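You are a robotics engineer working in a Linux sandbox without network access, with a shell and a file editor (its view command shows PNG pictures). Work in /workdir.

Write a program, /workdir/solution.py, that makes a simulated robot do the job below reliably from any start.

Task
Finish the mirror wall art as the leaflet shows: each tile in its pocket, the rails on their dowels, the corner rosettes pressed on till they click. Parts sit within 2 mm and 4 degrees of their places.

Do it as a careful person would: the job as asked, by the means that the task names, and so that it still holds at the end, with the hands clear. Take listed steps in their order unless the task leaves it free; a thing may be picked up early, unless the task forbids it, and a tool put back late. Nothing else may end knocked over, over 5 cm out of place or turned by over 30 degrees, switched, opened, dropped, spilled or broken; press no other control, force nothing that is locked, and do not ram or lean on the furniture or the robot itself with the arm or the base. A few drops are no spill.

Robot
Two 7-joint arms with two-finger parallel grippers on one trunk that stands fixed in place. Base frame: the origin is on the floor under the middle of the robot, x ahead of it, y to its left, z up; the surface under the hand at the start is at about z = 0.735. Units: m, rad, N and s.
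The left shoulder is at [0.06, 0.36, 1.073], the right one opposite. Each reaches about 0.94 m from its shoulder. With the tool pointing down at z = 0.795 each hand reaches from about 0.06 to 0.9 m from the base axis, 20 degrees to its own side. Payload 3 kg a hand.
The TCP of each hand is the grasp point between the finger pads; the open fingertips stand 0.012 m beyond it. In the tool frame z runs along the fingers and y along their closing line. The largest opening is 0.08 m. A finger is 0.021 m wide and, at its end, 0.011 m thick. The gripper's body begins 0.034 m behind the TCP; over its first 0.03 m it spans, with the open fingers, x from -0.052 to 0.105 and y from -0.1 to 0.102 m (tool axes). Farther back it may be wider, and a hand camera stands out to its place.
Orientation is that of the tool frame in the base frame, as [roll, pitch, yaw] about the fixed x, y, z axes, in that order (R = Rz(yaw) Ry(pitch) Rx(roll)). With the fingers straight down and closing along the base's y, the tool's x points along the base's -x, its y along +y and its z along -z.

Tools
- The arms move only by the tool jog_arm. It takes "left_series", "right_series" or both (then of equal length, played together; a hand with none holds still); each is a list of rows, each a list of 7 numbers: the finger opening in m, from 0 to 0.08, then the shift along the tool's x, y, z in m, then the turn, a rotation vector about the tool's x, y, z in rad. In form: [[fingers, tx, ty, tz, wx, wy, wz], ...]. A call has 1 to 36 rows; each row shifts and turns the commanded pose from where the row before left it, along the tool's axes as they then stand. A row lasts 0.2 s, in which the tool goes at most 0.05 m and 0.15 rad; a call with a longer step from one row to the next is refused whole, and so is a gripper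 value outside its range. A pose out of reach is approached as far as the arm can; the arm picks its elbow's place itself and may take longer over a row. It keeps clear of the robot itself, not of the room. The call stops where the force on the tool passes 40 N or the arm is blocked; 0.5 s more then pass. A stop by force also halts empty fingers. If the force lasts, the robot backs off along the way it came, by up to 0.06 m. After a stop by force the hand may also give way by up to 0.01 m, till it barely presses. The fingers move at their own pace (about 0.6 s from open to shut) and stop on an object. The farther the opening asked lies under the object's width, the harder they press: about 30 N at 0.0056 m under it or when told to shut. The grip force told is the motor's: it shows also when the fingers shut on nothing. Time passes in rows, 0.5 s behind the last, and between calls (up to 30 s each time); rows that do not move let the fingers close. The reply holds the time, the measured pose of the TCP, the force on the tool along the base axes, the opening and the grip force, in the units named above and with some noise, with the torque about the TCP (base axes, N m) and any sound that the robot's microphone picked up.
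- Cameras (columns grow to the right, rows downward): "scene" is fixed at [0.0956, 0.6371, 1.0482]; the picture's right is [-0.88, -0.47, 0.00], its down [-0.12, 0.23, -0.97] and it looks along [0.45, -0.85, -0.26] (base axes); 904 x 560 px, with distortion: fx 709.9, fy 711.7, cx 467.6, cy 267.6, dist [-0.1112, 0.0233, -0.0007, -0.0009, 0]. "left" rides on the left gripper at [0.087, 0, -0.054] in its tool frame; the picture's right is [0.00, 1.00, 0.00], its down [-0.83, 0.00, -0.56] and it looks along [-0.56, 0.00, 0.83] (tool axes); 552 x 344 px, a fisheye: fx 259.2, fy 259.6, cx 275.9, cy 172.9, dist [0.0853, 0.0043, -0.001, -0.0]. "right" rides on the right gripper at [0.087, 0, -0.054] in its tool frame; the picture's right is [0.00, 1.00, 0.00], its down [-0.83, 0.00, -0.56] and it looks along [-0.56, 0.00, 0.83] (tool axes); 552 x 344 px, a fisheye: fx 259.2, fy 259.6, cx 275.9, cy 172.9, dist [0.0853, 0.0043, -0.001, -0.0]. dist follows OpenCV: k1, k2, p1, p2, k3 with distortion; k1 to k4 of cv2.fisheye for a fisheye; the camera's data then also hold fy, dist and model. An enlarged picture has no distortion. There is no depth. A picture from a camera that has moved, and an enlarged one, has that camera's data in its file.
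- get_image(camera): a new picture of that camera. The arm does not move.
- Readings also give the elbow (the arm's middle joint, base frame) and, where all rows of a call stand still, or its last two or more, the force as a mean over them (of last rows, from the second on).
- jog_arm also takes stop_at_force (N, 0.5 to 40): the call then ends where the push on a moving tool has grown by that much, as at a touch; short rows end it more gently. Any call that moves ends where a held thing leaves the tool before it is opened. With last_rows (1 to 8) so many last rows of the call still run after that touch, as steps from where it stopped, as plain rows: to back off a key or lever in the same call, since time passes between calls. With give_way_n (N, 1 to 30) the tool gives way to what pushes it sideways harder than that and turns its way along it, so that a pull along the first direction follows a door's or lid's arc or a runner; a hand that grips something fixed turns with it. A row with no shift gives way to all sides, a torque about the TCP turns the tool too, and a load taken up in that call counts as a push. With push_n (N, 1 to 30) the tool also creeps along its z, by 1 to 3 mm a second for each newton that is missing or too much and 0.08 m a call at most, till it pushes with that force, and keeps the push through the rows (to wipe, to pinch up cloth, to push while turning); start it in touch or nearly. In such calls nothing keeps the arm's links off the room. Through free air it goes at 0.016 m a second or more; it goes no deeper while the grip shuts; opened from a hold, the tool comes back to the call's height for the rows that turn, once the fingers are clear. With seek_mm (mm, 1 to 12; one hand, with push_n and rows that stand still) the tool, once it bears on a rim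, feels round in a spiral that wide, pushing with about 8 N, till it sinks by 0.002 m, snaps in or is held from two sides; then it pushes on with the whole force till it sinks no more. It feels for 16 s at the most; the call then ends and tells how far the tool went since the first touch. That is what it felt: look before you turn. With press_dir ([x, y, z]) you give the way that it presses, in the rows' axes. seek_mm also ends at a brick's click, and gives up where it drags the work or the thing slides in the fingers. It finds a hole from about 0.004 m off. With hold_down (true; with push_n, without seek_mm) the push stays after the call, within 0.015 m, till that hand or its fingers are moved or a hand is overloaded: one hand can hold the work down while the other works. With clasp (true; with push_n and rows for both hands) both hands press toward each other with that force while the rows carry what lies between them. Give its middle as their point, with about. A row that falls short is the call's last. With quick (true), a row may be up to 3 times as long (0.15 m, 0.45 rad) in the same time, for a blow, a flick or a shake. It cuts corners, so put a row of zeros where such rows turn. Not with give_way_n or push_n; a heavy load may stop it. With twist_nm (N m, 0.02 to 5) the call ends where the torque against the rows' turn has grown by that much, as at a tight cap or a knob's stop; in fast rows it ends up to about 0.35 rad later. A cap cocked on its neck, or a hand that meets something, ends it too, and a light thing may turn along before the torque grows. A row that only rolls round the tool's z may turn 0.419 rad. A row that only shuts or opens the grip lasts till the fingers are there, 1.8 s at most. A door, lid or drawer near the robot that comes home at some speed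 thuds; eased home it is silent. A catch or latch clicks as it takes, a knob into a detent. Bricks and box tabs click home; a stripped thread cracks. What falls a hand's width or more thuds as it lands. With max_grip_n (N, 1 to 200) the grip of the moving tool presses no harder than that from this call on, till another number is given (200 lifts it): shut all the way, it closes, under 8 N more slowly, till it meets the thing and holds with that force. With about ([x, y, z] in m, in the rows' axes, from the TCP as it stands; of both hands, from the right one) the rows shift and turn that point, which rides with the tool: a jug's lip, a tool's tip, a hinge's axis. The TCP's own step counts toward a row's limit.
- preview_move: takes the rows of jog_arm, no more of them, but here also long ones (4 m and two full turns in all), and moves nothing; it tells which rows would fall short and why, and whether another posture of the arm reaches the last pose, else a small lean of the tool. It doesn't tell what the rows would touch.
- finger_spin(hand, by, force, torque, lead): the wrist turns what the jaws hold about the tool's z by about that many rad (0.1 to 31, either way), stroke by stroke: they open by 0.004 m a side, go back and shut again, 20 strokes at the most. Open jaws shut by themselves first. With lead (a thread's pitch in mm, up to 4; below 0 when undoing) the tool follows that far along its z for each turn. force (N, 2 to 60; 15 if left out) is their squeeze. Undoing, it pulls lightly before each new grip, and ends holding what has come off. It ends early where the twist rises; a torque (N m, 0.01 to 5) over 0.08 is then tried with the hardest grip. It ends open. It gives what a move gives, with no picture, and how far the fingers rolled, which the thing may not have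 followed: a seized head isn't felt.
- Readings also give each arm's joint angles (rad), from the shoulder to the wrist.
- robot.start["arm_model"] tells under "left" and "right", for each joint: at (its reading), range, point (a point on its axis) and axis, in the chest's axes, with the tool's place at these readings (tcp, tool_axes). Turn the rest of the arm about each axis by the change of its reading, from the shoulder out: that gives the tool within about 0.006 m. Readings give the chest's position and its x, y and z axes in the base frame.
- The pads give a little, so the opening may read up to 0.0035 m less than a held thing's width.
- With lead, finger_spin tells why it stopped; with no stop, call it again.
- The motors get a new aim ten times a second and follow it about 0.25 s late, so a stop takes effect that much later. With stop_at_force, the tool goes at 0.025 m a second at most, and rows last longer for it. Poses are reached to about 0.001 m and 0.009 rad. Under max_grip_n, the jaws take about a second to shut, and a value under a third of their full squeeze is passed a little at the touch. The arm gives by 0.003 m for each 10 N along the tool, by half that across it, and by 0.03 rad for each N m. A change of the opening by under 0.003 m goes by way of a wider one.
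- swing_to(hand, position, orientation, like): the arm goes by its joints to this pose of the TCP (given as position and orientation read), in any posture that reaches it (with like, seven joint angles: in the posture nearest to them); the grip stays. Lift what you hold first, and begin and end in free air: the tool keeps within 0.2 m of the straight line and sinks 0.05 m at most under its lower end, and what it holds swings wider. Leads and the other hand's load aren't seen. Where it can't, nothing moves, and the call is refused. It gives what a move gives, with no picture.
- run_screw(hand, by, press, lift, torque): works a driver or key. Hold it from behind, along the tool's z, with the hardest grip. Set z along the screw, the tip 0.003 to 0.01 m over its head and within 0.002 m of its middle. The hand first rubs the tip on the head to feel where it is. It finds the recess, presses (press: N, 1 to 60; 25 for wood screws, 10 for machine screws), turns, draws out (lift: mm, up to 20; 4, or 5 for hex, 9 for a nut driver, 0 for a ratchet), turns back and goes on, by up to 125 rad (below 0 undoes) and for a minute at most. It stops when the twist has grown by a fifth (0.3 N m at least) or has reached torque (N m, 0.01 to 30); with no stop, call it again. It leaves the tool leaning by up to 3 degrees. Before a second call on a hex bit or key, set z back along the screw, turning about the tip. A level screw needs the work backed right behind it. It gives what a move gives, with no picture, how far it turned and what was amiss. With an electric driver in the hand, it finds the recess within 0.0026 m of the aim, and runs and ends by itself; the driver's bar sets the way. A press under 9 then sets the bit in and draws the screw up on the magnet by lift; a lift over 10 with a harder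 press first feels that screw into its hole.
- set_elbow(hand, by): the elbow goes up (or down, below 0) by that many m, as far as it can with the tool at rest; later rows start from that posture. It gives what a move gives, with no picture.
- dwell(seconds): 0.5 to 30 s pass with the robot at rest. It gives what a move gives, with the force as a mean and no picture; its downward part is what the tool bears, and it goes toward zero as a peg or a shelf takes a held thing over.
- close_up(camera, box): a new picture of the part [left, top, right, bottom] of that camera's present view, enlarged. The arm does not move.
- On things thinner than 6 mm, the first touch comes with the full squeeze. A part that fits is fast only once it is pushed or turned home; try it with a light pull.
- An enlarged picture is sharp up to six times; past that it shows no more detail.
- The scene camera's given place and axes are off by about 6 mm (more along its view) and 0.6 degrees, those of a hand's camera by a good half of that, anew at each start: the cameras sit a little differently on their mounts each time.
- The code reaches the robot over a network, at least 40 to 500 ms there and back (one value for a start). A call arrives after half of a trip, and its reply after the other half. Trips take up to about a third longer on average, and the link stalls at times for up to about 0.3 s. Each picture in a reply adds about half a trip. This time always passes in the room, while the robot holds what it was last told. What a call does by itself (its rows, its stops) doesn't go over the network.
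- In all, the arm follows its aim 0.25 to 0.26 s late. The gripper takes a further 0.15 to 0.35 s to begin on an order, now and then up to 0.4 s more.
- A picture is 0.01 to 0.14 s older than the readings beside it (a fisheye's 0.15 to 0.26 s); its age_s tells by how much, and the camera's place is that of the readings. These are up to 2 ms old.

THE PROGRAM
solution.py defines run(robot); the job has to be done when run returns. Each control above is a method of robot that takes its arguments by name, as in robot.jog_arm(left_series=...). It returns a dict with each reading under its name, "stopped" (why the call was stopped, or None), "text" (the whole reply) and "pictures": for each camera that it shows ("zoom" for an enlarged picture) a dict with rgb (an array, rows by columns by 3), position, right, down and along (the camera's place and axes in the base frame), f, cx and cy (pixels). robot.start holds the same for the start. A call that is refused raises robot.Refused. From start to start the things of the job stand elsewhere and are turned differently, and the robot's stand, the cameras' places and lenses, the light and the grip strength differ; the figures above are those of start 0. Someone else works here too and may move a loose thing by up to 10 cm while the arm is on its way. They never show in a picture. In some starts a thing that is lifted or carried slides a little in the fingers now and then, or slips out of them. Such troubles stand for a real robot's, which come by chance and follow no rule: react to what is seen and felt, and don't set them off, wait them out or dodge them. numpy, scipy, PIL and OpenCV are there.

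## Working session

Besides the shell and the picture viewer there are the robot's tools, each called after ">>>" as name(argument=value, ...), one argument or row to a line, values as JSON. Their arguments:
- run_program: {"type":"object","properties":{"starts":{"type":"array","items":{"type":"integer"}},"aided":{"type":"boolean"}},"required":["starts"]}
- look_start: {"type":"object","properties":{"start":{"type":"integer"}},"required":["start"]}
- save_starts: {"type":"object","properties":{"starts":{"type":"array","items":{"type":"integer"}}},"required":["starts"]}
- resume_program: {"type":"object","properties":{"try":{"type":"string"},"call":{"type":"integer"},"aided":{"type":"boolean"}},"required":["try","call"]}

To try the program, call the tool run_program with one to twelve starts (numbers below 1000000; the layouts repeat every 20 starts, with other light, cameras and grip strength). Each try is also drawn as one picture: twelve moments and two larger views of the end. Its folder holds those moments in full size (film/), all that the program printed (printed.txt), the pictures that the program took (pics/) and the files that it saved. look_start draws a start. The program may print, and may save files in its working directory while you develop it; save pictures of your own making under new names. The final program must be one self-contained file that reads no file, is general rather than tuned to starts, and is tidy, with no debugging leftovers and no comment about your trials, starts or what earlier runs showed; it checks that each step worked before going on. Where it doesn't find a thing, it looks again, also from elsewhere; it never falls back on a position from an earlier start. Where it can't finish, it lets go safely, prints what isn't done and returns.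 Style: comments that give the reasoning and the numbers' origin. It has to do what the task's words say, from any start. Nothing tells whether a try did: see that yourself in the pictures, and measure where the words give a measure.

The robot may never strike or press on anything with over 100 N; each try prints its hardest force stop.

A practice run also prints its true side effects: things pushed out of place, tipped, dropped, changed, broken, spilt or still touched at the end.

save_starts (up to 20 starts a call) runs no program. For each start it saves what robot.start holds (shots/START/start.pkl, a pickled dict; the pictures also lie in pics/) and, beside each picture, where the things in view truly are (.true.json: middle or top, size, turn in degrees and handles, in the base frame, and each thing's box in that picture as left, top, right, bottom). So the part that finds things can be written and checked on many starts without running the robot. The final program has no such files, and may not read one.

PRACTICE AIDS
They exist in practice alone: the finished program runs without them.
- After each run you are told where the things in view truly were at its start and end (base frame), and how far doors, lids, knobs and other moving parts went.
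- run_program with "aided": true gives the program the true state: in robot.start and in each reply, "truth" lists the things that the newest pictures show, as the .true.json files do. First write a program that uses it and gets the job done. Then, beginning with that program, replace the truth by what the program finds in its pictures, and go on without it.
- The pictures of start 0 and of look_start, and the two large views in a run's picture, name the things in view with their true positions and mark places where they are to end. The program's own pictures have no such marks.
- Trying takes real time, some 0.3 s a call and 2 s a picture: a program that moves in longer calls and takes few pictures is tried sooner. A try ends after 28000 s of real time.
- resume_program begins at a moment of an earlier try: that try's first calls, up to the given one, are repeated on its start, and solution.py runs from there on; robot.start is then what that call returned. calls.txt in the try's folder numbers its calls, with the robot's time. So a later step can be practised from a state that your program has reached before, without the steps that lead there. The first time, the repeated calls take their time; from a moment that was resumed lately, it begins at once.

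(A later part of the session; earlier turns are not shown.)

```bash
cd /workdir; cat src/g_job.py | head -420
```

```text
# ---------------------------------------------------------------- the job

AMPLE = 0.025                                      # room for the links that covers the errors of the arm's model
ROOMY = 0.016                                      # more room than a twisted or a folded arm counts as having
PANEL_FOUND = 0.58                                 # the panel matches by 0.65 to 0.95, a wrong pose by 0.55 at most


def around(pose, half_x, half_y, z=0.0):
    """The corners of a patch to take a picture of."""
    return carry(pose, ring(rectangle(half_x, half_y), z))


class Job(Bench):
    """Each part is set by the hand that does it more easily; the other is parked meanwhile."""

    def __init__(self, robot):
        super().__init__([Arm(robot, "right"), Arm(robot, "left")])
        self.working, self.surveys = self.arms[1], 0
        self.worked_at = []                        # only near these places can a part have fallen over
        self.open_seat = None                      # a seat that has been worked on but not yet been checked

    # ---- getting about

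    def in_turn(self):
        return sorted(self.arms, key=lambda arm: arm is not self.working)

    def turn_to(self, arm):
        if arm is not self.working:
            self.park(self.working)
            self.working = arm

    def park(self, arm):
        """On its own side, and higher than the other arm's wrist comes."""
        place = (0.42, -0.4 * arm.mirror, 1.3)
        self.travel(arm, hand_pose(place, 0))
        if np.linalg.norm(arm.position - place) > 0.1:
            raise Trouble(f"the {arm.side} arm does not get out of the way")

    def prepare(self, arm, goal, onward=(), need=0.0):
        """Gets the empty arm into a posture that leads to a goal and onward with the leeway needed, if there is one.

        The arm lets its elbow drift as it moves, and the wall may be only 0.23 m beside the shoulder.
        """
        way, stage, posture = self.route(arm, arm.pose, goal), arm.stage(goal), None
        leeway = self.leeway(arm, [*way, *onward]) if way else -1.0
        way = leeway < (AMPLE if onward else need) and self.route(arm, stage, goal)
        if way:
            postures = arm.postures(stage)
            leeways = self.leeway(arm, [stage, *way, *onward], postures).clip(None, 2 * AMPLE)
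            if leeways.max() > (leeway + 3 * MM if leeway > need else need):
                leeway, posture = leeways.max(), postures[leeways.argmax()]
        if leeway > need:
            self.turn_to(arm)
        if posture is not None:
            self.follow(arm, arm.stage(arm.pose))
            arm.swing(stage, posture)
        return leeway > need

    def follow(self, arm, goal, rest=2):
        """Goes the route to a goal. If a link would come too near to something, the elbow is raised when the hand is up."""
        way = self.route(arm, arm.pose, goal, arm.load, arm.held)
        if not way:
            raise Trouble(f"the {arm.side} hand finds no way")
        if self.leeway(arm, way) < -5 * MM:
            arm.move(way[0])
            arm.raise_elbow()
        arm.move(*way, rest=rest)

    def travel(self, arm, goal, rest=2):
        self.turn_to(arm)
        if self.room is None:                      # nothing is known yet, but the hands start high above it all
            return arm.move(goal, rest=rest)
        if not arm.load and not self.prepare(arm, goal):
            raise Trouble(f"the {arm.side} arm finds no way")
        self.worked_at += [goal[:3, 3]] * int(goal[2, 3] < CRUISE + 0.01)
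        self.follow(arm, goal, rest)

    def can_do(self, arm, goal, onward, need):
        """Makes the arm ready to go to a goal and onward, if it can do that and also get away again."""
        back = onward is not None and self.retreat(arm, [goal, *onward][-1])
        return bool(back and self.prepare(arm, goal, onward + back, need) and
                    arm.can_follow(self.route(arm, arm.pose, goal) + onward + back[:1]))

    def look_at(self, pose, radius, skip, yaw=None):
        """A picture of the patch round a pose, if a hand gets there; with skip, from another place than before."""
        for need, arm in itertools.product((ROOMY, 0.0), self.in_turn()):
            poses = list(itertools.islice(self.vantages(arm, pose[:3, 3], radius, yaw), skip + 4))
            for vantage in poses[skip:] + poses[:skip]:
                if self.can_do(arm, vantage, [], need):
                    arm.grip = OPEN
                    self.travel(arm, vantage, rest=3)
                    return arm.look(carry(pose, ring(circle(radius, 8), 0.01)))
        return None

    def look_at_panel(self, pose, radius, skip, yaw):
        view = self.look_at(pose, radius, skip, yaw)
        if view is None:
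            raise Trouble("there is no place to look at the panel from")
        return view

    # ---- finding things

    def survey(self):
        """Looks over the whole table from six places, a little others each time, and finds all that is on it."""
        arm, views = self.arms[0], []
        arm.grip, off = OPEN, 0.015 * (heading(0.8 + 2.4 * self.surveys) - heading(0.8))      # never farther out
        self.surveys += 1
        for x, pitch, ys in ((0.52, 0.1, (-0.41, -0.16, 0.14)), (0.38, 0.38, (0.14, -0.16, -0.41))):
            for y in ys:
                pose = hand_pose((0, 0, 0), 0, toward(np.pi, pitch))
                self.travel(arm, shifted(pose, off + (x, y, 1.16) - carry(pose, MOUNT[:3, 3])), rest=3)
                views.append(arm.look())
        self.room = Room(views)
        known, self.panel = self.panel, self.room.panel_guess()
        self.room.find_leaflets(self.panel)
        self.find_panel([self.panel, self.panel @ flat(0, 0, np.pi, 0)] + ([] if known is None else [known]))
        if arm.mount is MOUNT:
            self.calibrate(arm)
            for view in views:
                view.mount = arm.mount
            self.room = Room(views)
        self.room.find_leaflets(self.panel)
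        if self.arms[1].mount is MOUNT:
            self.calibrate(self.arms[1])
        if self.open_seat:
            self.check()
        self.things = find_things(views, self.room, panel_with(self.filled), self.panel, self.wanted())

    def dropped(self):
        return [shape for shape in self.wanted() if any(shape in arm.dropped for arm in self.arms)]

    def wanted(self):
        return list(dict.fromkeys(seat.shape for seat in self.empty()))

    def find_panel(self, guesses):
        """Its outline is the same when turned by a half; only the pockets tell which way round it lies."""
        for skip in range(3):
            view = self.look_at_panel(self.panel, 0.17, skip, 0.0)
            spread = sliding(0.01, 0.05, 0.01, 0.02) if view.mount is MOUNT else sliding(0.01, 0.05)
            pose, match = max((fit_pose(view, panel_with(self.filled), guess, spread, sliding(0.015, 0.04, 1.6 * spread[2]))
                               for guess in guesses), key=lambda fit: fit[1])
            if match > PANEL_FOUND:
                self.panel = flat(*pose[:2, 3], yaw_of(pose))
                return
        raise Trouble("the panel is not found")

    def calibrate(self, arm):
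        """Finds how the camera really sits on a hand, from four views of the panel at several yaws and pitches.

        The first arm's views also fix the panel's pose; the second then needs less variety.
        """
        target, sightings, known = self.panel[:3, 3] + UP * 0.02, [], arm is not self.arms[0]
        for by, pitch, distance in ((1.2, 0.1, 0.26), (-0.3, 0.1, 0.22), (0, 0.55, 0.3), (-1.5, 0.45, 0.26),
                                    (-0.7, 0.0, 0.3), (0.6, 0.0, 0.3), (0, 0.25, 0.26), (0, -0.15, 0.28)):
            vantage = camera_pose(target, distance, arm.bearing(target) + by * arm.mirror, pitch)
            if len(sightings) < 4 and arm.strain(vantage) < 0.5 and self.can_do(arm, vantage, [], 0.0):
                self.travel(arm, vantage, rest=4)
                view = arm.look(around(self.panel, 0.135, 0.1, 0.02))
                pose, match = fit_pose(view, PANEL, self.panel, sliding(0.01, 0.05, 0.01, 0.02), sliding(0.015, 0.03, 0.016))
                sightings += [(view, pose)] * (match > PANEL_FOUND)
        mount, panel, error = calibrate(sightings, self.panel, known)
        if len(sightings) < 3 - known or error > 1.0:              # good views agree within 0.45 pixels
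            raise Trouble(f"the {arm.side} camera's views of the panel do not agree")
        arm.mount, self.panel = mount, panel

    def track_panel(self, view, covers=()):
        """The panel is light and slides under a part that is led in, so each picture of it corrects its pose.

        Shadows beside the tiles can mimic a shift of 3 mm, so a large one has to fit clearly better.
        """
        model, covers = panel_with(self.filled), view.fingers() + list(covers)
        pose, match = fit_pose(view, model, self.panel, sliding(0.5 * MM, 0.003), (), covers)
        slid, better = fit_pose(view, model, self.panel, sliding(2 * MM, 0.01), sliding(4 * MM, 0.015), covers)
        if better > match + 0.08:
            pose, match = slid, better
        # From so near, few of its edges are in sight, and those in shadow.
        # Each survey that has found it in place adds trust.
        if match < PANEL_FOUND - 0.12 - 0.015 * self.setbacks:
            raise Trouble("the panel has moved")
        self.panel = pose

    def inspect(self, thing):
        """Settles by a close look what a thing is and where it stands."""
        shapes = [shape for shape in self.wanted() if (shape.kind == "rail") == thing.is_rail]
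        shapes = [thing.sort] if thing.doubt > 0.01 else shapes    # a wide search also meets other parts
        near = any(apart(place, thing.spot) < 0.15 for place in self.worked_at)
        shapes += [fallen for shape in shapes if near or shape in self.dropped() for fallen in shape.fallen]
        spot = thing.pose[:3, 3] if thing.match > GOOD else np.array([*thing.spot[:2], TABLE])
        view = self.look_at(frame(spot), (0.14 if thing.is_rail else 0.06) + thing.doubt / 2, thing.looks)
        if view is None:
            guesses = []
        elif thing.is_rail:                        # a rail beside it would fit just as well
            beside = [other.solid for other in self.things
                      if other.match > GOOD + 0.1 and other.solid.gap(thing.solid) > 2 * MM]
            view.heeded[covered_by(view, beside, 3)] = 0
            guesses = identify(view, shapes, spot, 0.028 + thing.doubt, yaw_of(thing.pose), 0.12 + 6 * thing.doubt)
        else:
            guesses = identify(view, shapes, spot, 0.014 + thing.doubt)
        thing.looks += 1
        if guesses and guesses[0][0] > GOOD:
            thing.guesses, (thing.match, thing.shape, pose) = guesses, guesses[0]
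            thing.stands_at(pose)
            thing.settled = len(guesses) < 2 or thing.match > guesses[1][0] + 0.05 or thing.looks > 2
        elif thing.looks > 1 and thing.match > GOOD + 0.1:
            raise Trouble(f"the {thing.shape.name} has been moved")
        elif thing.looks > 1:
            thing.guesses, thing.shape, thing.settled = [], None, True

    def candidates(self, seats):
        """The things that belong in these seats, one by one. Rails lie in a row toward the wall and go from its open end."""
        needed, left = [seat.shape for seat in seats], list(self.things)
        rails = needed[0].kind == "rail"

        def promise(thing):
            if thing.settled or thing.is_rail != rails:
                return thing.match * (thing.sort in needed)
            # Glare may have hidden a thing's shape, but nothing that lies among our parts is left out.
            guesses = [match - 2 * (thing.match - match) for match, shape, _ in thing.guesses if shape.upright in needed]
            return max([match for match in guesses if match > GOOD - 0.1] + [0.01 / apart(thing.spot, self.panel[:3, 3])])

        def rank(thing):
            return min(promise(thing), GOOD) + 0.01 * (thing.spot[1] if rails else promise(thing))

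        while needed and any(map(promise, left)):
            thing = max(filter(promise, left), key=rank)
            if thing.settled:
                left.remove(thing)
                needed.remove(thing.sort)
                yield thing
            else:
                self.inspect(thing)

    # ---- handling

    def rehearse(self, thing, ways, need):
        """The first of the best few ways that its arm can really follow; that arm is made ready for it."""
        for arm, (_, grip, opening, goal, seat) in itertools.islice(ways, 16):
            pick = thing.pose @ grip
            if self.can_do(arm, pick, self.route(arm, pick, goal @ grip, thing, inverse(grip)), need):
                return arm, grip, opening, goal, seat
        return None

    def take(self, arm, thing, grip, opening):
        shape, arm.grip = thing.shape, opening
        self.travel(arm, shifted(thing.pose @ grip, UP * HOVER), rest=3)
        view = arm.look(around(thing.pose, min(shape.radius, 0.07) + 0.015, 0.045, 0.01))
        # From here a rail's ends are out of sight, so the close look's value along it stands.
        free = np.array([shape.kind != "rail", 1, thing.aloft, 0, 0, bool(shape.period) / shape.radius])
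        pose, match = fit_pose(view, shape, thing.pose, 2 * MM * free + sliding(0, 0, 0, 0.03 * thing.aloft), 4 * MM * free)
        if match < GOOD - 0.1:                     # in the hand's shadow a black tile matches by 0.5, an empty place by 0.3
            raise Trouble(f"the {shape.name} has been moved")
        thing.stands_at(pose)
        arm.move(shifted(pose @ grip, UP * (HOVER - 8 * MM)))
        arm.settle(shifted(pose @ grip, UP * (HOVER - 8 * MM)))
        self.grasp(arm, thing, pose, grip)

    def grasp(self, arm, thing, pose, grip):
        """From right before it, takes hold of a thing that is at a pose."""
        name, width = thing.shape.name, np.ptp(thing.shape.corners @ grip[:3, 1])
        if arm.jog(arm.rows([pose @ grip], 3 * MM), stop_at_force=6):
            raise Trouble(f"something is in the way of the fingers at the {name}")
        arm.settle(pose @ grip)
        arm.fingers(0)
        # The pads give about 1.5 mm. A part that leans on the panel may be caught across its corners.
        if abs(arm.opening - width + 1.5 * MM) > (10 if thing.aloft else 2.5) * MM:
            raise Trouble(f"the fingers have missed the {name}")
        # The fingers centre the part between them and square it; along them it stays where it stood.
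        arm.load, arm.held, arm.span = thing, inverse(grip), arm.opening
        arm.held[[0, 2], 3] = (inverse(arm.pose) @ pose)[[0, 2], 3]

    def look_in_hand(self, arm, touched=False):
        """A picture past the held part; corrects the part's pose if it has slid between the pads.

        One picture tells a slide along the fingers poorly from a slide across them, so the height
        is freed only if the part has clearly moved, and stays as it is if a touch has given it.
        """
        shape, view = arm.load.shape, arm.look()
        square = flat(0, 0, 0 if shape.period else yaw_and_lean(inverse(arm.held))[0], 0)      # x along the pads
        pose, along = view.tool @ arm.held @ square, shape.kind != "rail"                      # its ends are hardly in sight
        fit, match = fit_pose(view, shape, pose, [2 * MM * along, 0.2 * MM, 0, 0, 0, 0.003], [3 * MM * along, 0, 0, 0, 0, 0])
        if touched or apart(fit[:3, 3], pose[:3, 3]) > 0.8 * MM or match < 0.7:
            free = np.array([along, 0, not touched, 0, 15, 0])
            slid, better = fit_pose(view, shape, pose, 3 * MM * free + [0, 0.2 * MM, 0.5 * MM, 0, 0, 0.003], 8 * MM * free)
            fit = slid if better > match + 0.03 else fit
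        arm.held = inverse(view.tool) @ fit @ inverse(square)
        return view

    def let_go(self, arm):
        """Opens by 2 mm a side, which is what the next row of tiles leaves, and rises."""
        arm.load = None
        arm.fingers(arm.opening + 5.5 * MM)
        arm.move(shifted(arm.pose, UP * HOVER), step=0.015, rest=1)

    def set_down(self, arm, goal):
        """Stands the held thing on the table."""
        self.travel(arm, shifted(goal @ inverse(arm.held), UP * 0.02))
        arm.lower(0.026, 4, 3 * MM)
        arm.load.moved_to(goal, 5 * MM)
        self.let_go(arm)

    def drag(self, arm, thing, tool, opening, shift):
        arm.grip = opening
        self.travel(arm, shifted(tool, UP * 0.015))
        arm.settle(shifted(tool, UP * 0.015))
        if opening:
            arm.lower(0.015, 3)
            arm.jog(arm.rows([shifted(arm.pose, shift)], 4 * MM), stop_at_force=12)
            arm.move(shifted(arm.pose, -0.05 * shift), step=4 * MM, rest=1)       # off the rail, not to lift its edge
        elif arm.lower(0.02, 2) and abs(arm.position[2] - tool[2, 3]) < 4 * MM:
            # The arm's steps make the push waver by 3 N, so it takes about 10 N to keep a steady hold.
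            start, down = arm.pose, [float(value) for value in -arm.pose[2, :3]]
            arm.jog(arm.rows([start] * 4 + [shifted(start, shift)], np.linalg.norm(shift) / 25), push_n=10, press_dir=down)
        else:
            raise Trouble(f"the fingers have missed the {thing.shape.name}")
        share = 0.9 if opening else 0.5            # pressing fingers may slide by any part of the stroke
        thing.moved_to(shifted(thing.pose, share * shift), (1 - share) * np.linalg.norm(shift))
        arm.move(shifted(arm.pose, UP * (tool[2, 3] + 0.02 - arm.position[2])), step=5 * MM)

    def pull(self, thing, need):
        for arm in self.in_turn():
            for tool, opening, shift in itertools.islice(self.drags(arm, thing), 40):
                if self.can_do(arm, tool, [shifted(tool, shift)], need):
                    self.drag(arm, thing, tool, opening, shift)
                    return True
        return False

    def ferry(self, thing, need, righting=False):
        """Carries a thing to another place on the table, and rights it on the way if asked."""
        for arm in self.in_turn():
            ways = self.onto_table(arm, thing, self.picks(arm, thing, thing.pose, not righting)[:4], righting)
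            way = self.rehearse(thing, zip(itertools.repeat(arm), ways), need)
            if way:
                self.take(arm, thing, *way[1:3])
                self.set_down(arm, way[3])
                return True
        return False

    def pass_over(self, thing, need):
        """Turns a fallen rail by passing it from hand to hand."""
        for giver, taker in itertools.permutations(self.in_turn()):
            for way, (_, grip, opening, goal, _) in self.passes(giver, taker, thing):
                if self.rehearse(thing, [(giver, way)], need):
                    self.take(giver, thing, *way[1:3])
                    self.travel(giver, way[3] @ inverse(giver.held))
                    self.take_over(giver, taker, grip, opening, goal)
                    self.set_down(taker, goal)
                    return True
        return False

    def take_over(self, giver, taker, grip, opening, goal):
        """The second hand takes what the first holds out. However that goes, the hand that is left empty clears off."""
        thing, pose, back = giver.load, giver.pose @ giver.held, frame((0, 0, -0.04))
        self.working, taker.grip, tool = taker, opening, pose @ grip
        try:
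            onward = self.route(taker, tool, goal @ grip, thing, inverse(grip))
            if not (onward and self.prepare(taker, tool @ back, onward) and taker.can_follow([tool @ back, tool])):
                raise Trouble(f"the {taker.side} hand does not reach the other")
            self.travel(taker, tool @ back)
            self.grasp(taker, thing, pose, grip)
            thing.stands_at(goal)                  # this hand could not lay it back where it came from
        finally:
            empty, full = (giver, taker) if taker.load else (taker, giver)
            self.working, empty.load = empty, None
            empty.fingers(opening + 5 * MM)
            empty.move(empty.pose @ back, step=0.02)
            self.turn_to(full)

    def bring_near(self, thing, need):
        """Stands up, carries or drags a thing that can't go straight to its seat; returns whether it could."""
        stood = thing.fallen and (self.pass_over(thing, need) if thing.is_rail else self.ferry(thing, need, True))
        return stood or self.ferry(thing, need) or self.pull(thing, need)

    def seek_on_panel(self, sort):
        """The thing of this sort that lies on the panel, if any. Each likely place of a wide view gets a close look."""
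        find = functools.partial(find_aloft, sort=sort, room=self.room, panel=self.panel, seats=self.filled)
        others = [thing.solid for thing in self.things
                  if thing.match > GOOD + 0.15 or clearance([thing.solid], self.built(), 0.015) >= 0.015]
        skip, passed = (self.surveys + 1) % 3, []
        wide = self.look_at_panel(frame(self.panel[:3, 3]), 0.18 + sort.radius / 2, skip, None)
        while len(passed) < 3 and (rough := find(wide, others + passed, self.panel, 0.2, np.pi)):
            pose = rough[0][2]
            guesses = find(self.look_at_panel(frame(pose[:3, 3]), sort.radius + 0.04, skip, None), others, pose, 0.025, 0.2)
            if guesses and guesses[0][0] > 0.59:   # from near, a part matches by 0.63 to 0.82, a streak by 0.55 at most
                return Thing(guesses)
            passed.append(Thing(rough).solid)
        return None

    def clear_panel(self, sort):
        """If the table is short of a part that has slipped, it may be on the panel, where the survey is blind.
        From there it is carried back to the table."""
        seats = [seat for seat in self.empty() if seat.shape is sort]
        on_table = sum(clearance([thing.solid], self.built(), 0) > -3 * MM for thing in self.candidates(seats))
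        thing = on_table < len(seats) and self.seek_on_panel(sort)
        if thing:
            self.things = [other for other in self.things if other.solid.gap(thing.solid) > 0] + [thing]
            if not (self.ferry(thing, ROOMY) or self.ferry(thing, 0.0)):
                raise Trouble(f"a {sort.name} lies on the panel, out of reach")

    def insert(self, arm, seat, goal):
        """Leads the held part into its seat and lets go. Its bevel takes up 2 mm; where that is not
        enough, the touch gives its true height, and a new picture then gives its place."""
        shape, rests = seat.shape, RESTS[seat.shape.kind]
        place, arm.clicked = inverse(self.panel) @ goal, False
        self.travel(arm, shifted(goal @ inverse(arm.held), UP * (CRUISE - 0.01 - goal[2, 3])), rest=3)
        view = self.look_in_hand(arm)
        self.track_panel(view, [shape.hull.at(view.tool @ arm.held)])
        self.open_seat = seat
        # The last tries are beside the seat, in mm; a long part's place is least sure along its length.
        beside = [(2, 0), (-2, 0), (0, 1.5), (0, -1.5), (4, 0), (-4, 0), (6.5, 0), (-6.5, 0)]
        for x, y in [(0, 0)] * 3 + list(beside if shape.period else circle(1.3, 8)):
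            goal = self.panel @ place
            above = goal @ flat(x * MM, y * MM, 0, rests[-1] + 2.5 * MM) @ inverse(arm.held)
            if not arm.jog(arm.rows([above], 5 * MM), stop_at_force=6):
                arm.settle(above)
            elif arm.position[2] > above[2, 3] + 5 * MM:
                raise Trouble(f"something lies on the seat of the {shape.name}")
            if self.push_home(arm, seat, goal):
                return
```

```bash
cd /workdir; cat src/g_job.py | tail -n +421
```

```text
            # It has come to rest above its seat, sunk in by about half its bevel.
            pose = arm.pose @ arm.held
            error = min(goal[2, 3] + np.array(rests) - 0.8 * MM - pose[2, 3], key=abs)
            arm.held = inverse(arm.pose) @ shifted(pose, UP * error)
            arm.move(shifted(arm.pose, UP * 8 * MM), step=4 * MM, rest=3)
            view = self.look_in_hand(arm, touched=True)
            self.track_panel(view, [shape.hull.at(view.tool @ arm.held)])
        raise Trouble(f"the {shape.name} does not go in")

    def push_home(self, arm, seat, goal):
        """Lowers the held part with a light hand; returns whether it went in."""
        entry = RESTS[seat.shape.kind][0]

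        def left():
            return (arm.pose @ arm.held)[2, 3] - goal[2, 3]

        # A bevel that leads the part aside may stop the first, lightest push.
        for force in (4, 7):
            if left() > 1.2 * MM:
                arm.lower(left() + (0.5 * MM if seat.shape.kind != "rosette" else 0), force)
        if seat.shape.kind == "tile" and 1.8 * MM < left() < 0.7 * entry:         # it is past the rim, but rubs
            arm.lower(left() + 2 * MM, 12)
        if seat.shape.kind == "rosette":           # a firmer push leads it onto the stud; it clicks 1 mm above its seat
            for force, below in ((14, entry), (20, entry / 2), (30, entry / 2)):
                if left() < below and not arm.clicked:
                    arm.lower(left() + force * 0.3 * MM, force)
            return arm.clicked or left() < 2 * MM
        return left() < 0.45 * entry

    def sits(self, view, seat):
        """Whether the picture shows the part in its seat. One that rides high looks shifted by nearly as much."""
        shape, pose = seat.shape, self.panel @ seat.pose
        covers = view.fingers() + [solid.at(self.panel) for solid in panel_with(set(self.filled) - {seat}).solids]
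        swing = bool(shape.period) / shape.radius
        fit, match = fit_pose(view, shape, pose, sliding(2 * MM, 2 * MM * swing), sliding(4 * MM, 3 * MM * swing), covers)
        off = np.linalg.norm(carry(fit, shape.corners) - carry(pose, shape.corners), axis=1).max()
        return match > GOOD and off < 1.7 * MM

    def check(self, felt=False, clicked=False):
        """Looks at the seat last worked on; returns whether its part is in it.

        Unless a tile was felt to go in, the look is from its long side, where riding high shows best.
        """
        seat, shape = self.open_seat, self.open_seat.shape
        for skip in range(3):
            pose = self.panel @ seat.pose
            across = shape.kind == "rail" or (shape.kind == "tile" and not felt)
            yaw = wrap(2 * yaw_of(pose) + np.pi) / 2 if across else yaw_and_lean(self.working.pose)[0]
            view = self.look_at_panel(pose, max(0.09, shape.radius + 0.02), skip, yaw)
            self.track_panel(view, [shape.hull.at(pose)])
            if clicked or self.sits(view, seat):
                self.filled.append(seat)
                break
        self.open_seat = None
        return seat in self.filled

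    def mount_next(self):
        """Puts one more part of the leaflet's present step in place, or else brings one nearer.

        A cramped arm is used only if moving the part does not help.
        """
        empty, awkward = self.empty(), []
        for thing in self.candidates([seat for seat in empty if seat.step == empty[0].step]):
            if self.mount(thing, ROOMY if thing.moves < 2 else 0.0):
                return
            awkward.append(thing)
        for act, need in ((self.bring_near, ROOMY), (self.mount, 0.0), (self.bring_near, 0.0)):
            if any(act(thing, need) for thing in awkward):
                return
        raise Trouble(f"no part for step {empty[0].step} is " + ("within reach" if awkward else "found"))

    def mount(self, thing, need):
        """Takes a thing straight to its seat; returns whether an arm has a way for that."""
        ways = [(arm, way) for arm in self.arms for way in self.onto_seats(arm, thing, thing.pose)[:8]]
        way = self.rehearse(thing, sorted(ways, key=lambda item: item[1][0] + 0.4 * (item[0] is not self.working)), need)
        if not way:
            return False
        arm, grip, opening, goal, seat = way
        self.take(arm, thing, grip, opening)
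        self.insert(arm, seat, goal)
        left_at, clicked = arm.pose, arm.clicked
        self.let_go(arm)
        self.things.remove(thing)
        if self.check(True, clicked):
            return True
        # It rides high, or it is not the part it seemed to be: it is taken out just as it was left.
        arm.grip = thing.shape.width + 6 * MM
        self.travel(arm, shifted(left_at, UP * HOVER))
        arm.settle(shifted(left_at, UP * HOVER))
        self.grasp(arm, thing, left_at @ inverse(grip), grip)
        raise Trouble(f"the {seat.shape.name} is not in its seat")

    def free_hands(self):
        """Stands what a hand holds back where it came from, and takes the hand up."""
        arm = next((arm for arm in self.arms if arm.load), self.working)
        if arm.load:
            try:
                self.set_down(arm, arm.load.pose)
            except Trouble:
                if arm.load:                       # there is no way back, so it is put down where the hand is
                    arm.lower(arm.position[2] - TABLE, 4, 3 * MM)
                    self.let_go(arm)
        if arm.position[2] < CRUISE + 0.03:
            arm.grip = max(arm.grip, arm.opening + 5.5 * MM) if arm.opening > 5 * MM else arm.grip
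            arm.fingers(arm.grip)
            arm.move(shifted(arm.pose, UP * 0.05), step=0.01)

    def work(self):
        """Follows the leaflet step by step. After any trouble the table is surveyed anew."""
        known = False
        while self.empty() and self.setbacks < 18:
            try:
                if not known:
                    self.free_hands()
                    self.survey()
                    for sort in self.dropped():
                        self.clear_panel(sort)
                    known = True
                else:
                    done = len(self.filled)
                    self.mount_next()
                    self.setbacks = 0 if len(self.filled) > done else self.setbacks + 1
            except Trouble as trouble:
                print(f"Looking again: {trouble}.")
                known, self.setbacks = False, self.setbacks + 2


def run(robot):
    job = Job(robot)
    try:
        job.work()
    except robot.Refused as refusal:
        print("The robot refused a call:", refusal)
    try:
        job.free_hands()
        job.park(job.working)
    except (Trouble, robot.Refused) as trouble:
        print("While clearing the hands:", trouble)
    missing = [seat.shape.name for seat in job.empty()]
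    print("Not done: " + ", ".join(missing) if missing else "The wall art is finished.")
```

```bash
cd /workdir; cat src/e_arm.py
```

```text
# ---------------------------------------------------------------- the arms

OPEN = 0.08                                        # the fingers' widest opening
CRUISE = TABLE + 0.06                              # what is carried clears a rosette on the panel by 13 mm
CARRYING = (0.02, 0.1)                             # shift and turn per row with a part, which is not to be flung if it slips
DOWN = np.diag([-1.0, 1.0, -1.0])                  # fingers down, camera toward the robot
# The hand in the tool's frame, from the robot's description and the pictures of it.
HAND = [block((-0.028, 0.028), ys, (-0.105, -0.034)) for ys in ((-0.104, 0), (0, 0.104))] + [
    block((-0.052, 0), (-0.019, 0.019), (-0.08, -0.037)),                       # box opposite the camera
    Solid([(x, y, z) for y in (-0.016, 0.016)                                   # camera and its bracket
           for x, z in ((0.106, -0.066), (0.091, -0.046), (0.084, -0.081), (0.02, -0.055), (0.02, -0.105))]),
    block((-0.044, 0.044), (-0.09, 0.044), (-0.16, -0.105)),                    # flange
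    column(ring(circle(0.07, 8), 0), -0.28, -0.16),                             # wrist
]


class Trouble(Exception):
    """A step did not go as planned, so the table has to be looked at anew."""


def hand_solids(tool, opening):
    return [solid.at(tool) for solid in HAND + finger_solids(opening)]


def hand_pose(position, yaw, lean=(0, 0, 0)):
    """The tool pointing down, turned by yaw, then leaned by a level rotation vector."""
    return frame(position, turn(lean) @ turn(UP * yaw) @ DOWN)


def toward(bearing, angle):
    """The lean that points the fingers along a bearing."""
    return np.cross(heading(bearing), UP) * angle


def yaw_and_lean(pose):
    axis = np.cross(pose[:3, 2], UP)
    lean = axis / np.sinc(np.arccos(np.clip(-pose[2, 2], -1, 1)) / np.pi)
    return yaw_of(turn(-lean) @ pose[:3, :3] @ DOWN), lean


def camera_pose(target, distance, yaw, pitch):
    """The tool's pose at which its camera looks at a point from a distance; at pitch 0.6, straight down."""
    pose = hand_pose((0, 0, 0), yaw, toward(yaw + np.pi, pitch))
    return shifted(pose, target - carry(pose @ MOUNT, (0, 0, distance)))


def clearance(solids, obstacles, enough):
    """The least gap between two sets of solids, counted up to enough."""
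    least, (lows, highs) = enough, np.array([other.box for other in obstacles]).swapaxes(0, 1)
    for solid in solids:
        for near in np.flatnonzero(np.maximum(lows - solid.box[1], solid.box[0] - highs).max(1) < least):
            least = min(least, solid.gap(obstacles[near]))
    return least


class Linkage:
    """An arm's joints by the robot's description, to foresee where the elbow goes. It takes many postures at once."""

    def __init__(self, model, chest):
        self.points, self.axes, self.angles = np.add(model["point"], chest), np.array(model["axis"]), model["at"]
        self.lows, self.highs = np.transpose(model["range"])
        self.forward = np.sign((self.points[5] - self.points[3]) @ self.axes[4])       # the forearm's axis, toward the hand
        self.tool = frame(np.add(model["tcp"], chest), turn(turn_of(np.transpose(model["tool_axes"]))))

    def place(self, postures):
        """The tool's poses, and each joint's point and axis."""
        moves = np.tile(np.eye(4), (len(postures), 7, 1, 1))
        turns, shifts = moves[..., :3, :3], moves[..., :3, 3]
        turns[:] = turn(((postures - self.angles)[..., None] * self.axes).reshape(-1, 3)).reshape(turns.shape)
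        shifts[:] = self.points - np.einsum("njab,jb->nja", turns, self.points)
        for joint in range(1, 7):
            moves[:, joint] = moves[:, joint - 1] @ moves[:, joint]
        points, axes = np.einsum("njab,sjb->snja", turns, [self.points, self.axes])
        return moves[:, -1] @ self.tool, points + shifts, axes

    @staticmethod
    def errors(tools, goals):
        turns = Rotation.from_matrix(goals[..., :3, :3] @ tools[:, :3, :3].swapaxes(1, 2))
        return np.c_[goals[..., :3, 3] - tools[:, :3, 3], turns.as_rotvec()]

    def step(self, postures, goal):
        """The robot makes the least change of its joints; one that is at its limit leaves the work to the others."""
        tools, points, axes = self.place(postures)
        errors = self.errors(tools, goal)
        gains = np.concatenate([np.cross(axes, tools[:, None, :3, 3] - points), axes], -1)
        change, free = np.zeros(postures.shape), np.ones(postures.shape, bool)
        for _ in range(2):
            used, rest = gains * free[..., None], errors - np.einsum("njk,nj->nk", gains, change * ~free)
            solved = used @ np.linalg.solve(used.swapaxes(1, 2) @ used + 1e-4 * np.eye(6), rest[..., None])
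            wanted = postures + change * ~free + solved[..., 0]
            change, free = wanted.clip(self.lows, self.highs) - postures, (self.lows < wanted) & (wanted < self.highs)
        return postures + change

    def play(self, postures, poses, obstacles):
        """Leads the arm along poses from each of the postures; returns the least room that each has to spare.

        The links count as balls of 0.055 m radius: two at the elbow, and four along the forearm, which
        passes beside the wrist. They are to keep 0.01 m off things. A twisted upper arm and a joint near
        its limit count as little room, and a tool that falls short as none.
        """
        count, passed = len(postures), []
        for pose in poses:
            postures = self.step(self.step(postures, pose), pose)
            passed.append(postures)
        postures = np.concatenate(passed)
        tools, points, axes = self.place(postures)
        balls = np.array([points[:, 3] + side * axes[:, 3] for side in (-0.055, 0.055)] +
                         [points[:, 5] - back * self.forward * axes[:, 4] + side * axes[:, 5]
                          for back, side in ((0, 0), (0, 0.075), (0.1, 0.06), (0.24, 0))])
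        gaps = np.min([solid.heights(balls).max(-1).min(0) for solid in obstacles], 0) - 0.065
        limits = np.minimum(postures - self.lows, self.highs - postures).min(1)
        misses = np.linalg.norm(self.errors(tools, np.repeat(poses, count, 0)) * np.repeat([1, 0.2], 3), axis=1)
        twists = np.maximum(0.015, 0.1 - 0.05 * np.abs(postures[:, 2]))
        return np.min([gaps, twists, 6 * MM + 0.15 * limits - 2 * misses], 0).reshape(-1, count).min(0)


class Arm:
    """One arm: its newest readings, its moves, its camera, and the thing that it holds."""

    def __init__(self, robot, side):
        self.robot, self.side = robot, side
        self.linkage = Linkage(robot.start["arm_model"][side], robot.start["chest position"])
        self.shoulder = self.linkage.points[0]
        self.mirror = 1 if side == "right" else -1           # the left arm's angles are those of a mirror image
        # The last joint turns the tool about its z, which points down; this is its range as a yaw.
        self.yaws = np.sort(-self.mirror * np.array([self.linkage.lows[6], self.linkage.highs[6]]))
        self.mount, self.grip = MOUNT, OPEN
        self.load = self.held = None               # the thing in the hand, and its pose in the tool's frame
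        self.span, self.clicked = 0.0, False       # the opening with that thing between the fingers
        self.dropped = set()                       # the sorts of part that have slipped out of this hand
        self.beyond = []                           # poses that it has fallen short of, whatever was foreseen
        self.read(robot.start)
        self.lens = robot.start["pictures"][side]

    def read(self, reply):
        self.pose = frame(reply[self.side + "_position"],
                          Rotation.from_euler("xyz", reply[self.side + "_orientation"]).as_matrix())
        self.opening = reply[self.side + "_grip_width"]
        self.joints = np.array(reply[self.side + "_joint angles"])
        self.clicked |= "snap" in str(reply.get("heard"))

    @property
    def position(self):
        return self.pose[:3, 3]

    def bearing(self, point):
        return np.arctan2(*(point - self.shoulder)[1::-1])

    def wrist_yaw(self, pose):
        """The tool's yaw as the last joint has it, counted through that joint's range."""
        x, y, _ = (self.shoulder - pose[:3, 3]) @ pose[:3, :3]
        return wrap(np.arctan2(y, x) - self.yaws.mean()) + self.yaws.mean()

    def stretch(self, pose):
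        """The distance from the shoulder to the point where the wrist's joints meet.

        By the arm's model that point is 0.207 m behind the TCP and 0.088 m to its side, toward the
        shoulder. The arm spans 0.213 m when folded and 0.719 m when stretched.
        """
        back = self.shoulder - carry(pose, (0, 0, -0.207))
        along = back @ pose[:3, 2]
        return np.hypot(along, np.sqrt(back @ back - along ** 2) - 0.088)

    def strain(self, pose):
        """0 for a pose that is easily reached, 1 and more for one that is out of reach.

        The arm swings its elbow as it likes. That uses up to 0.5 rad of the last joint's range, and lets
        the hand come 0.04 m nearer than the folded arm spans. Near poses are hardest on the way down to them.
        """
        if any(np.linalg.norm((pose - missed)[:3, 3]) < 0.03 and np.linalg.norm(turn_of(inverse(missed) @ pose)) < 0.2
               for missed in self.beyond):
            return 1.0
        spare = np.abs(self.yaws - self.wrist_yaw(pose)).min()
        folded = self.stretch(shifted(pose, UP * max(0.0, CRUISE + 0.025 - pose[2, 3])))
        return max(0.0, (0.25 - folded) / 0.08, 1 - (0.707 - self.stretch(pose)) / 0.03, 1 - (spare - 0.1) / 0.6)

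    def between(self, start, goal, step, swing):
        """Poses on the straight way to a goal, turning the way that the last joint allows."""
        (yaw, lean), (goal_yaw, goal_lean) = yaw_and_lean(start), yaw_and_lean(goal)
        by = wrap(goal_yaw - yaw)
        if abs(by) > 0.2:
            by += 2 * np.pi * np.round((self.wrist_yaw(goal) - self.wrist_yaw(start) - by) / (2 * np.pi))
        way = goal[:3, 3] - start[:3, 3]
        count = int(max(np.linalg.norm(way) / step, (abs(by) + np.linalg.norm(goal_lean - lean)) / swing)) + 1
        return [hand_pose(start[:3, 3] + way * share, yaw + by * share, lean + (goal_lean - lean) * share)
                for share in np.arange(1, count + 1) / count]

    def along(self, way, step=0.03, swing=0.2):
        """Poses along a way, from its first one on."""
        return way[:1] + [pose for a, b in zip(way, way[1:]) for pose in self.between(a, b, step, swing)]

    def rows(self, goals, step=0.045, swing=0.14):
        """The rows that lead from the present pose through the goals."""
        poses = self.along([self.pose, *goals], step, swing)
        steps = [inverse(a) @ b for a, b in zip(poses, poses[1:])]
        return [[float(value) for value in (self.grip, *by[:3, 3], *turn_of(by))] for by in steps]

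    def stage(self, like):
        """A pose in free air before the shoulder, with the wrist turned about as in another pose."""
        bearing = 0.25 * self.mirror
        yaw = np.clip(self.wrist_yaw(like), *(self.yaws + (0.9, -0.9)))
        return hand_pose(self.shoulder + 0.43 * heading(bearing) - 0.06 * UP, bearing + yaw)

    def postures(self, stage):
        """Ways to hold the tool at a stage, the one with the elbow on top first, then with it ever farther aside."""
        twists = np.outer(sorted(np.linspace(-0.2, 0.2, 21), key=abs), (-1, 0, 1, 0, 0, 0, 0))
        postures = np.array([0.25, -0.3, 0, 2.5, 0, 0.9, -self.mirror * self.wrist_yaw(stage)])
        for _ in range(10):
            postures = self.linkage.step(postures + twists, stage)
        return self.linkage.step(self.linkage.step(postures, stage), stage)

    def can_follow(self, goals):
        """Asks the robot, which also knows where the arm would meet itself, and moves nothing for it."""
        ever_coarser = (self.rows(goals, 0.045 * scale, 0.14 * scale) for scale in itertools.count(1))
        finest = next(rows for rows in ever_coarser if len(rows) <= 36)
        try:
            reply = self.robot.preview_move(**{self.side + "_series": finest})
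        except self.robot.Refused:
            return False
        return not reply.get(self.side + " hand would fall short")

    def heed(self, reply, may_stop=False):
        """Takes in a move's reply; returns whether it was stopped. A stop that was not asked for is trouble."""
        self.read(reply)
        if self.load and self.opening < self.span - 4.5 * MM:      # the pads give 3.5 mm at most
            sort, self.load = self.load.sort, None
            self.dropped.add(sort)
            raise Trouble(f"the {sort.name} has slipped out of the hand")
        if reply["stopped"] and not may_stop:
            raise Trouble(f"the {self.side} arm {reply['stopped']}")
        return bool(reply["stopped"])

    def jog(self, rows, **options):
        """Plays rows, 36 to a call; returns whether a touch has stopped them."""
        return any(self.heed(self.robot.jog_arm(**{self.side + "_series": rows[first:first + 36]}, **options),
                             "stop_at_force" in options) for first in range(0, len(rows), 36))

    def move(self, *goals, step=0.045, rest=2):
        """Goes through the goals. The arm runs 0.25 s late: a row of rest keeps it from cutting a corner."""
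        pace = (min(step, CARRYING[0]), CARRYING[1]) if self.load else (step,)
        self.jog(self.rows([goal for goal in goals for _ in range(2)] + [goals[-1]] * (rest - 1), *pace))

    def lower(self, depth, force, step=1 * MM):
        """Goes straight down, slowly; returns whether a touch ended it."""
        return self.jog(self.rows([shifted(self.pose, -UP * depth)], step), stop_at_force=force)

    def settle(self, goal):
        """The arm takes its aim in steps of 1 mm and 0.009 rad, so half a diagonal of that is the best to ask for."""
        for _ in range(4):
            error = inverse(self.pose) @ goal
            if np.linalg.norm(error[:2, 3]) < 0.7 * MM and abs(error[2, 3]) < 0.8 * MM and abs(turn_of(error)[2]) < 0.006:
                return
            self.move(goal, rest=1)
        if np.linalg.norm(goal[:3, 3] - self.position) > 4 * MM:
            self.beyond.append(goal)
            raise Trouble(f"the {self.side} arm falls short")

    def raise_elbow(self):
        self.heed(self.robot.set_elbow(hand=self.side, by=0.2))

    def swing(self, stage, posture):
        angles = Rotation.from_matrix(stage[:3, :3]).as_euler("xyz")
        try:
            self.heed(self.robot.swing_to(hand=self.side, position=stage[:3, 3].tolist(), orientation=angles.tolist(),
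                                          like=posture.tolist()))
        except self.robot.Refused as refusal:
            raise Trouble(f"the {self.side} arm can't change its posture ({refusal})") from None

    def fingers(self, opening):
        self.grip = float(np.clip(opening, 0, OPEN))
        self.jog(self.rows([self.pose] * 3))

    def look(self, points=None):
        """An enlarged picture that holds these points, or the widest that is of use."""
        lens, box = self.lens, (126, 0, 426, 290)
        if points is not None:
            seen = carry(inverse(self.pose @ self.mount), points)
            out = np.hypot(seen[:, 0], seen[:, 1]) + 1e-9
            angle = np.arctan2(out, seen[:, 2])
            radius = angle * np.polyval([*lens["dist"][3::-1], 1], angle ** 2)
            pixels = (lens["cx"], lens["cy"]) + lens["f"] * seen[:, :2] * (radius / out)[:, None]
            size = np.array(lens["rgb"].shape[1::-1]) - 1
            box = (*(pixels.min(0) - 2).clip(0, size - 20), *(pixels.max(0) + 2).clip(20, size))
        picture = self.robot.close_up(camera=self.side, box=[int(edge) for edge in box])["pictures"]["zoom"]
        # A picture's own axes are steadier than a reading's, but its place may sit 2 mm off from the readings.
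        axes = turn(turn_of(np.column_stack([picture[key] for key in ("right", "down", "along")])))
        return View(picture, frame(self.position, axes @ MOUNT[:3, :3].T), self.mount, self.opening)
```

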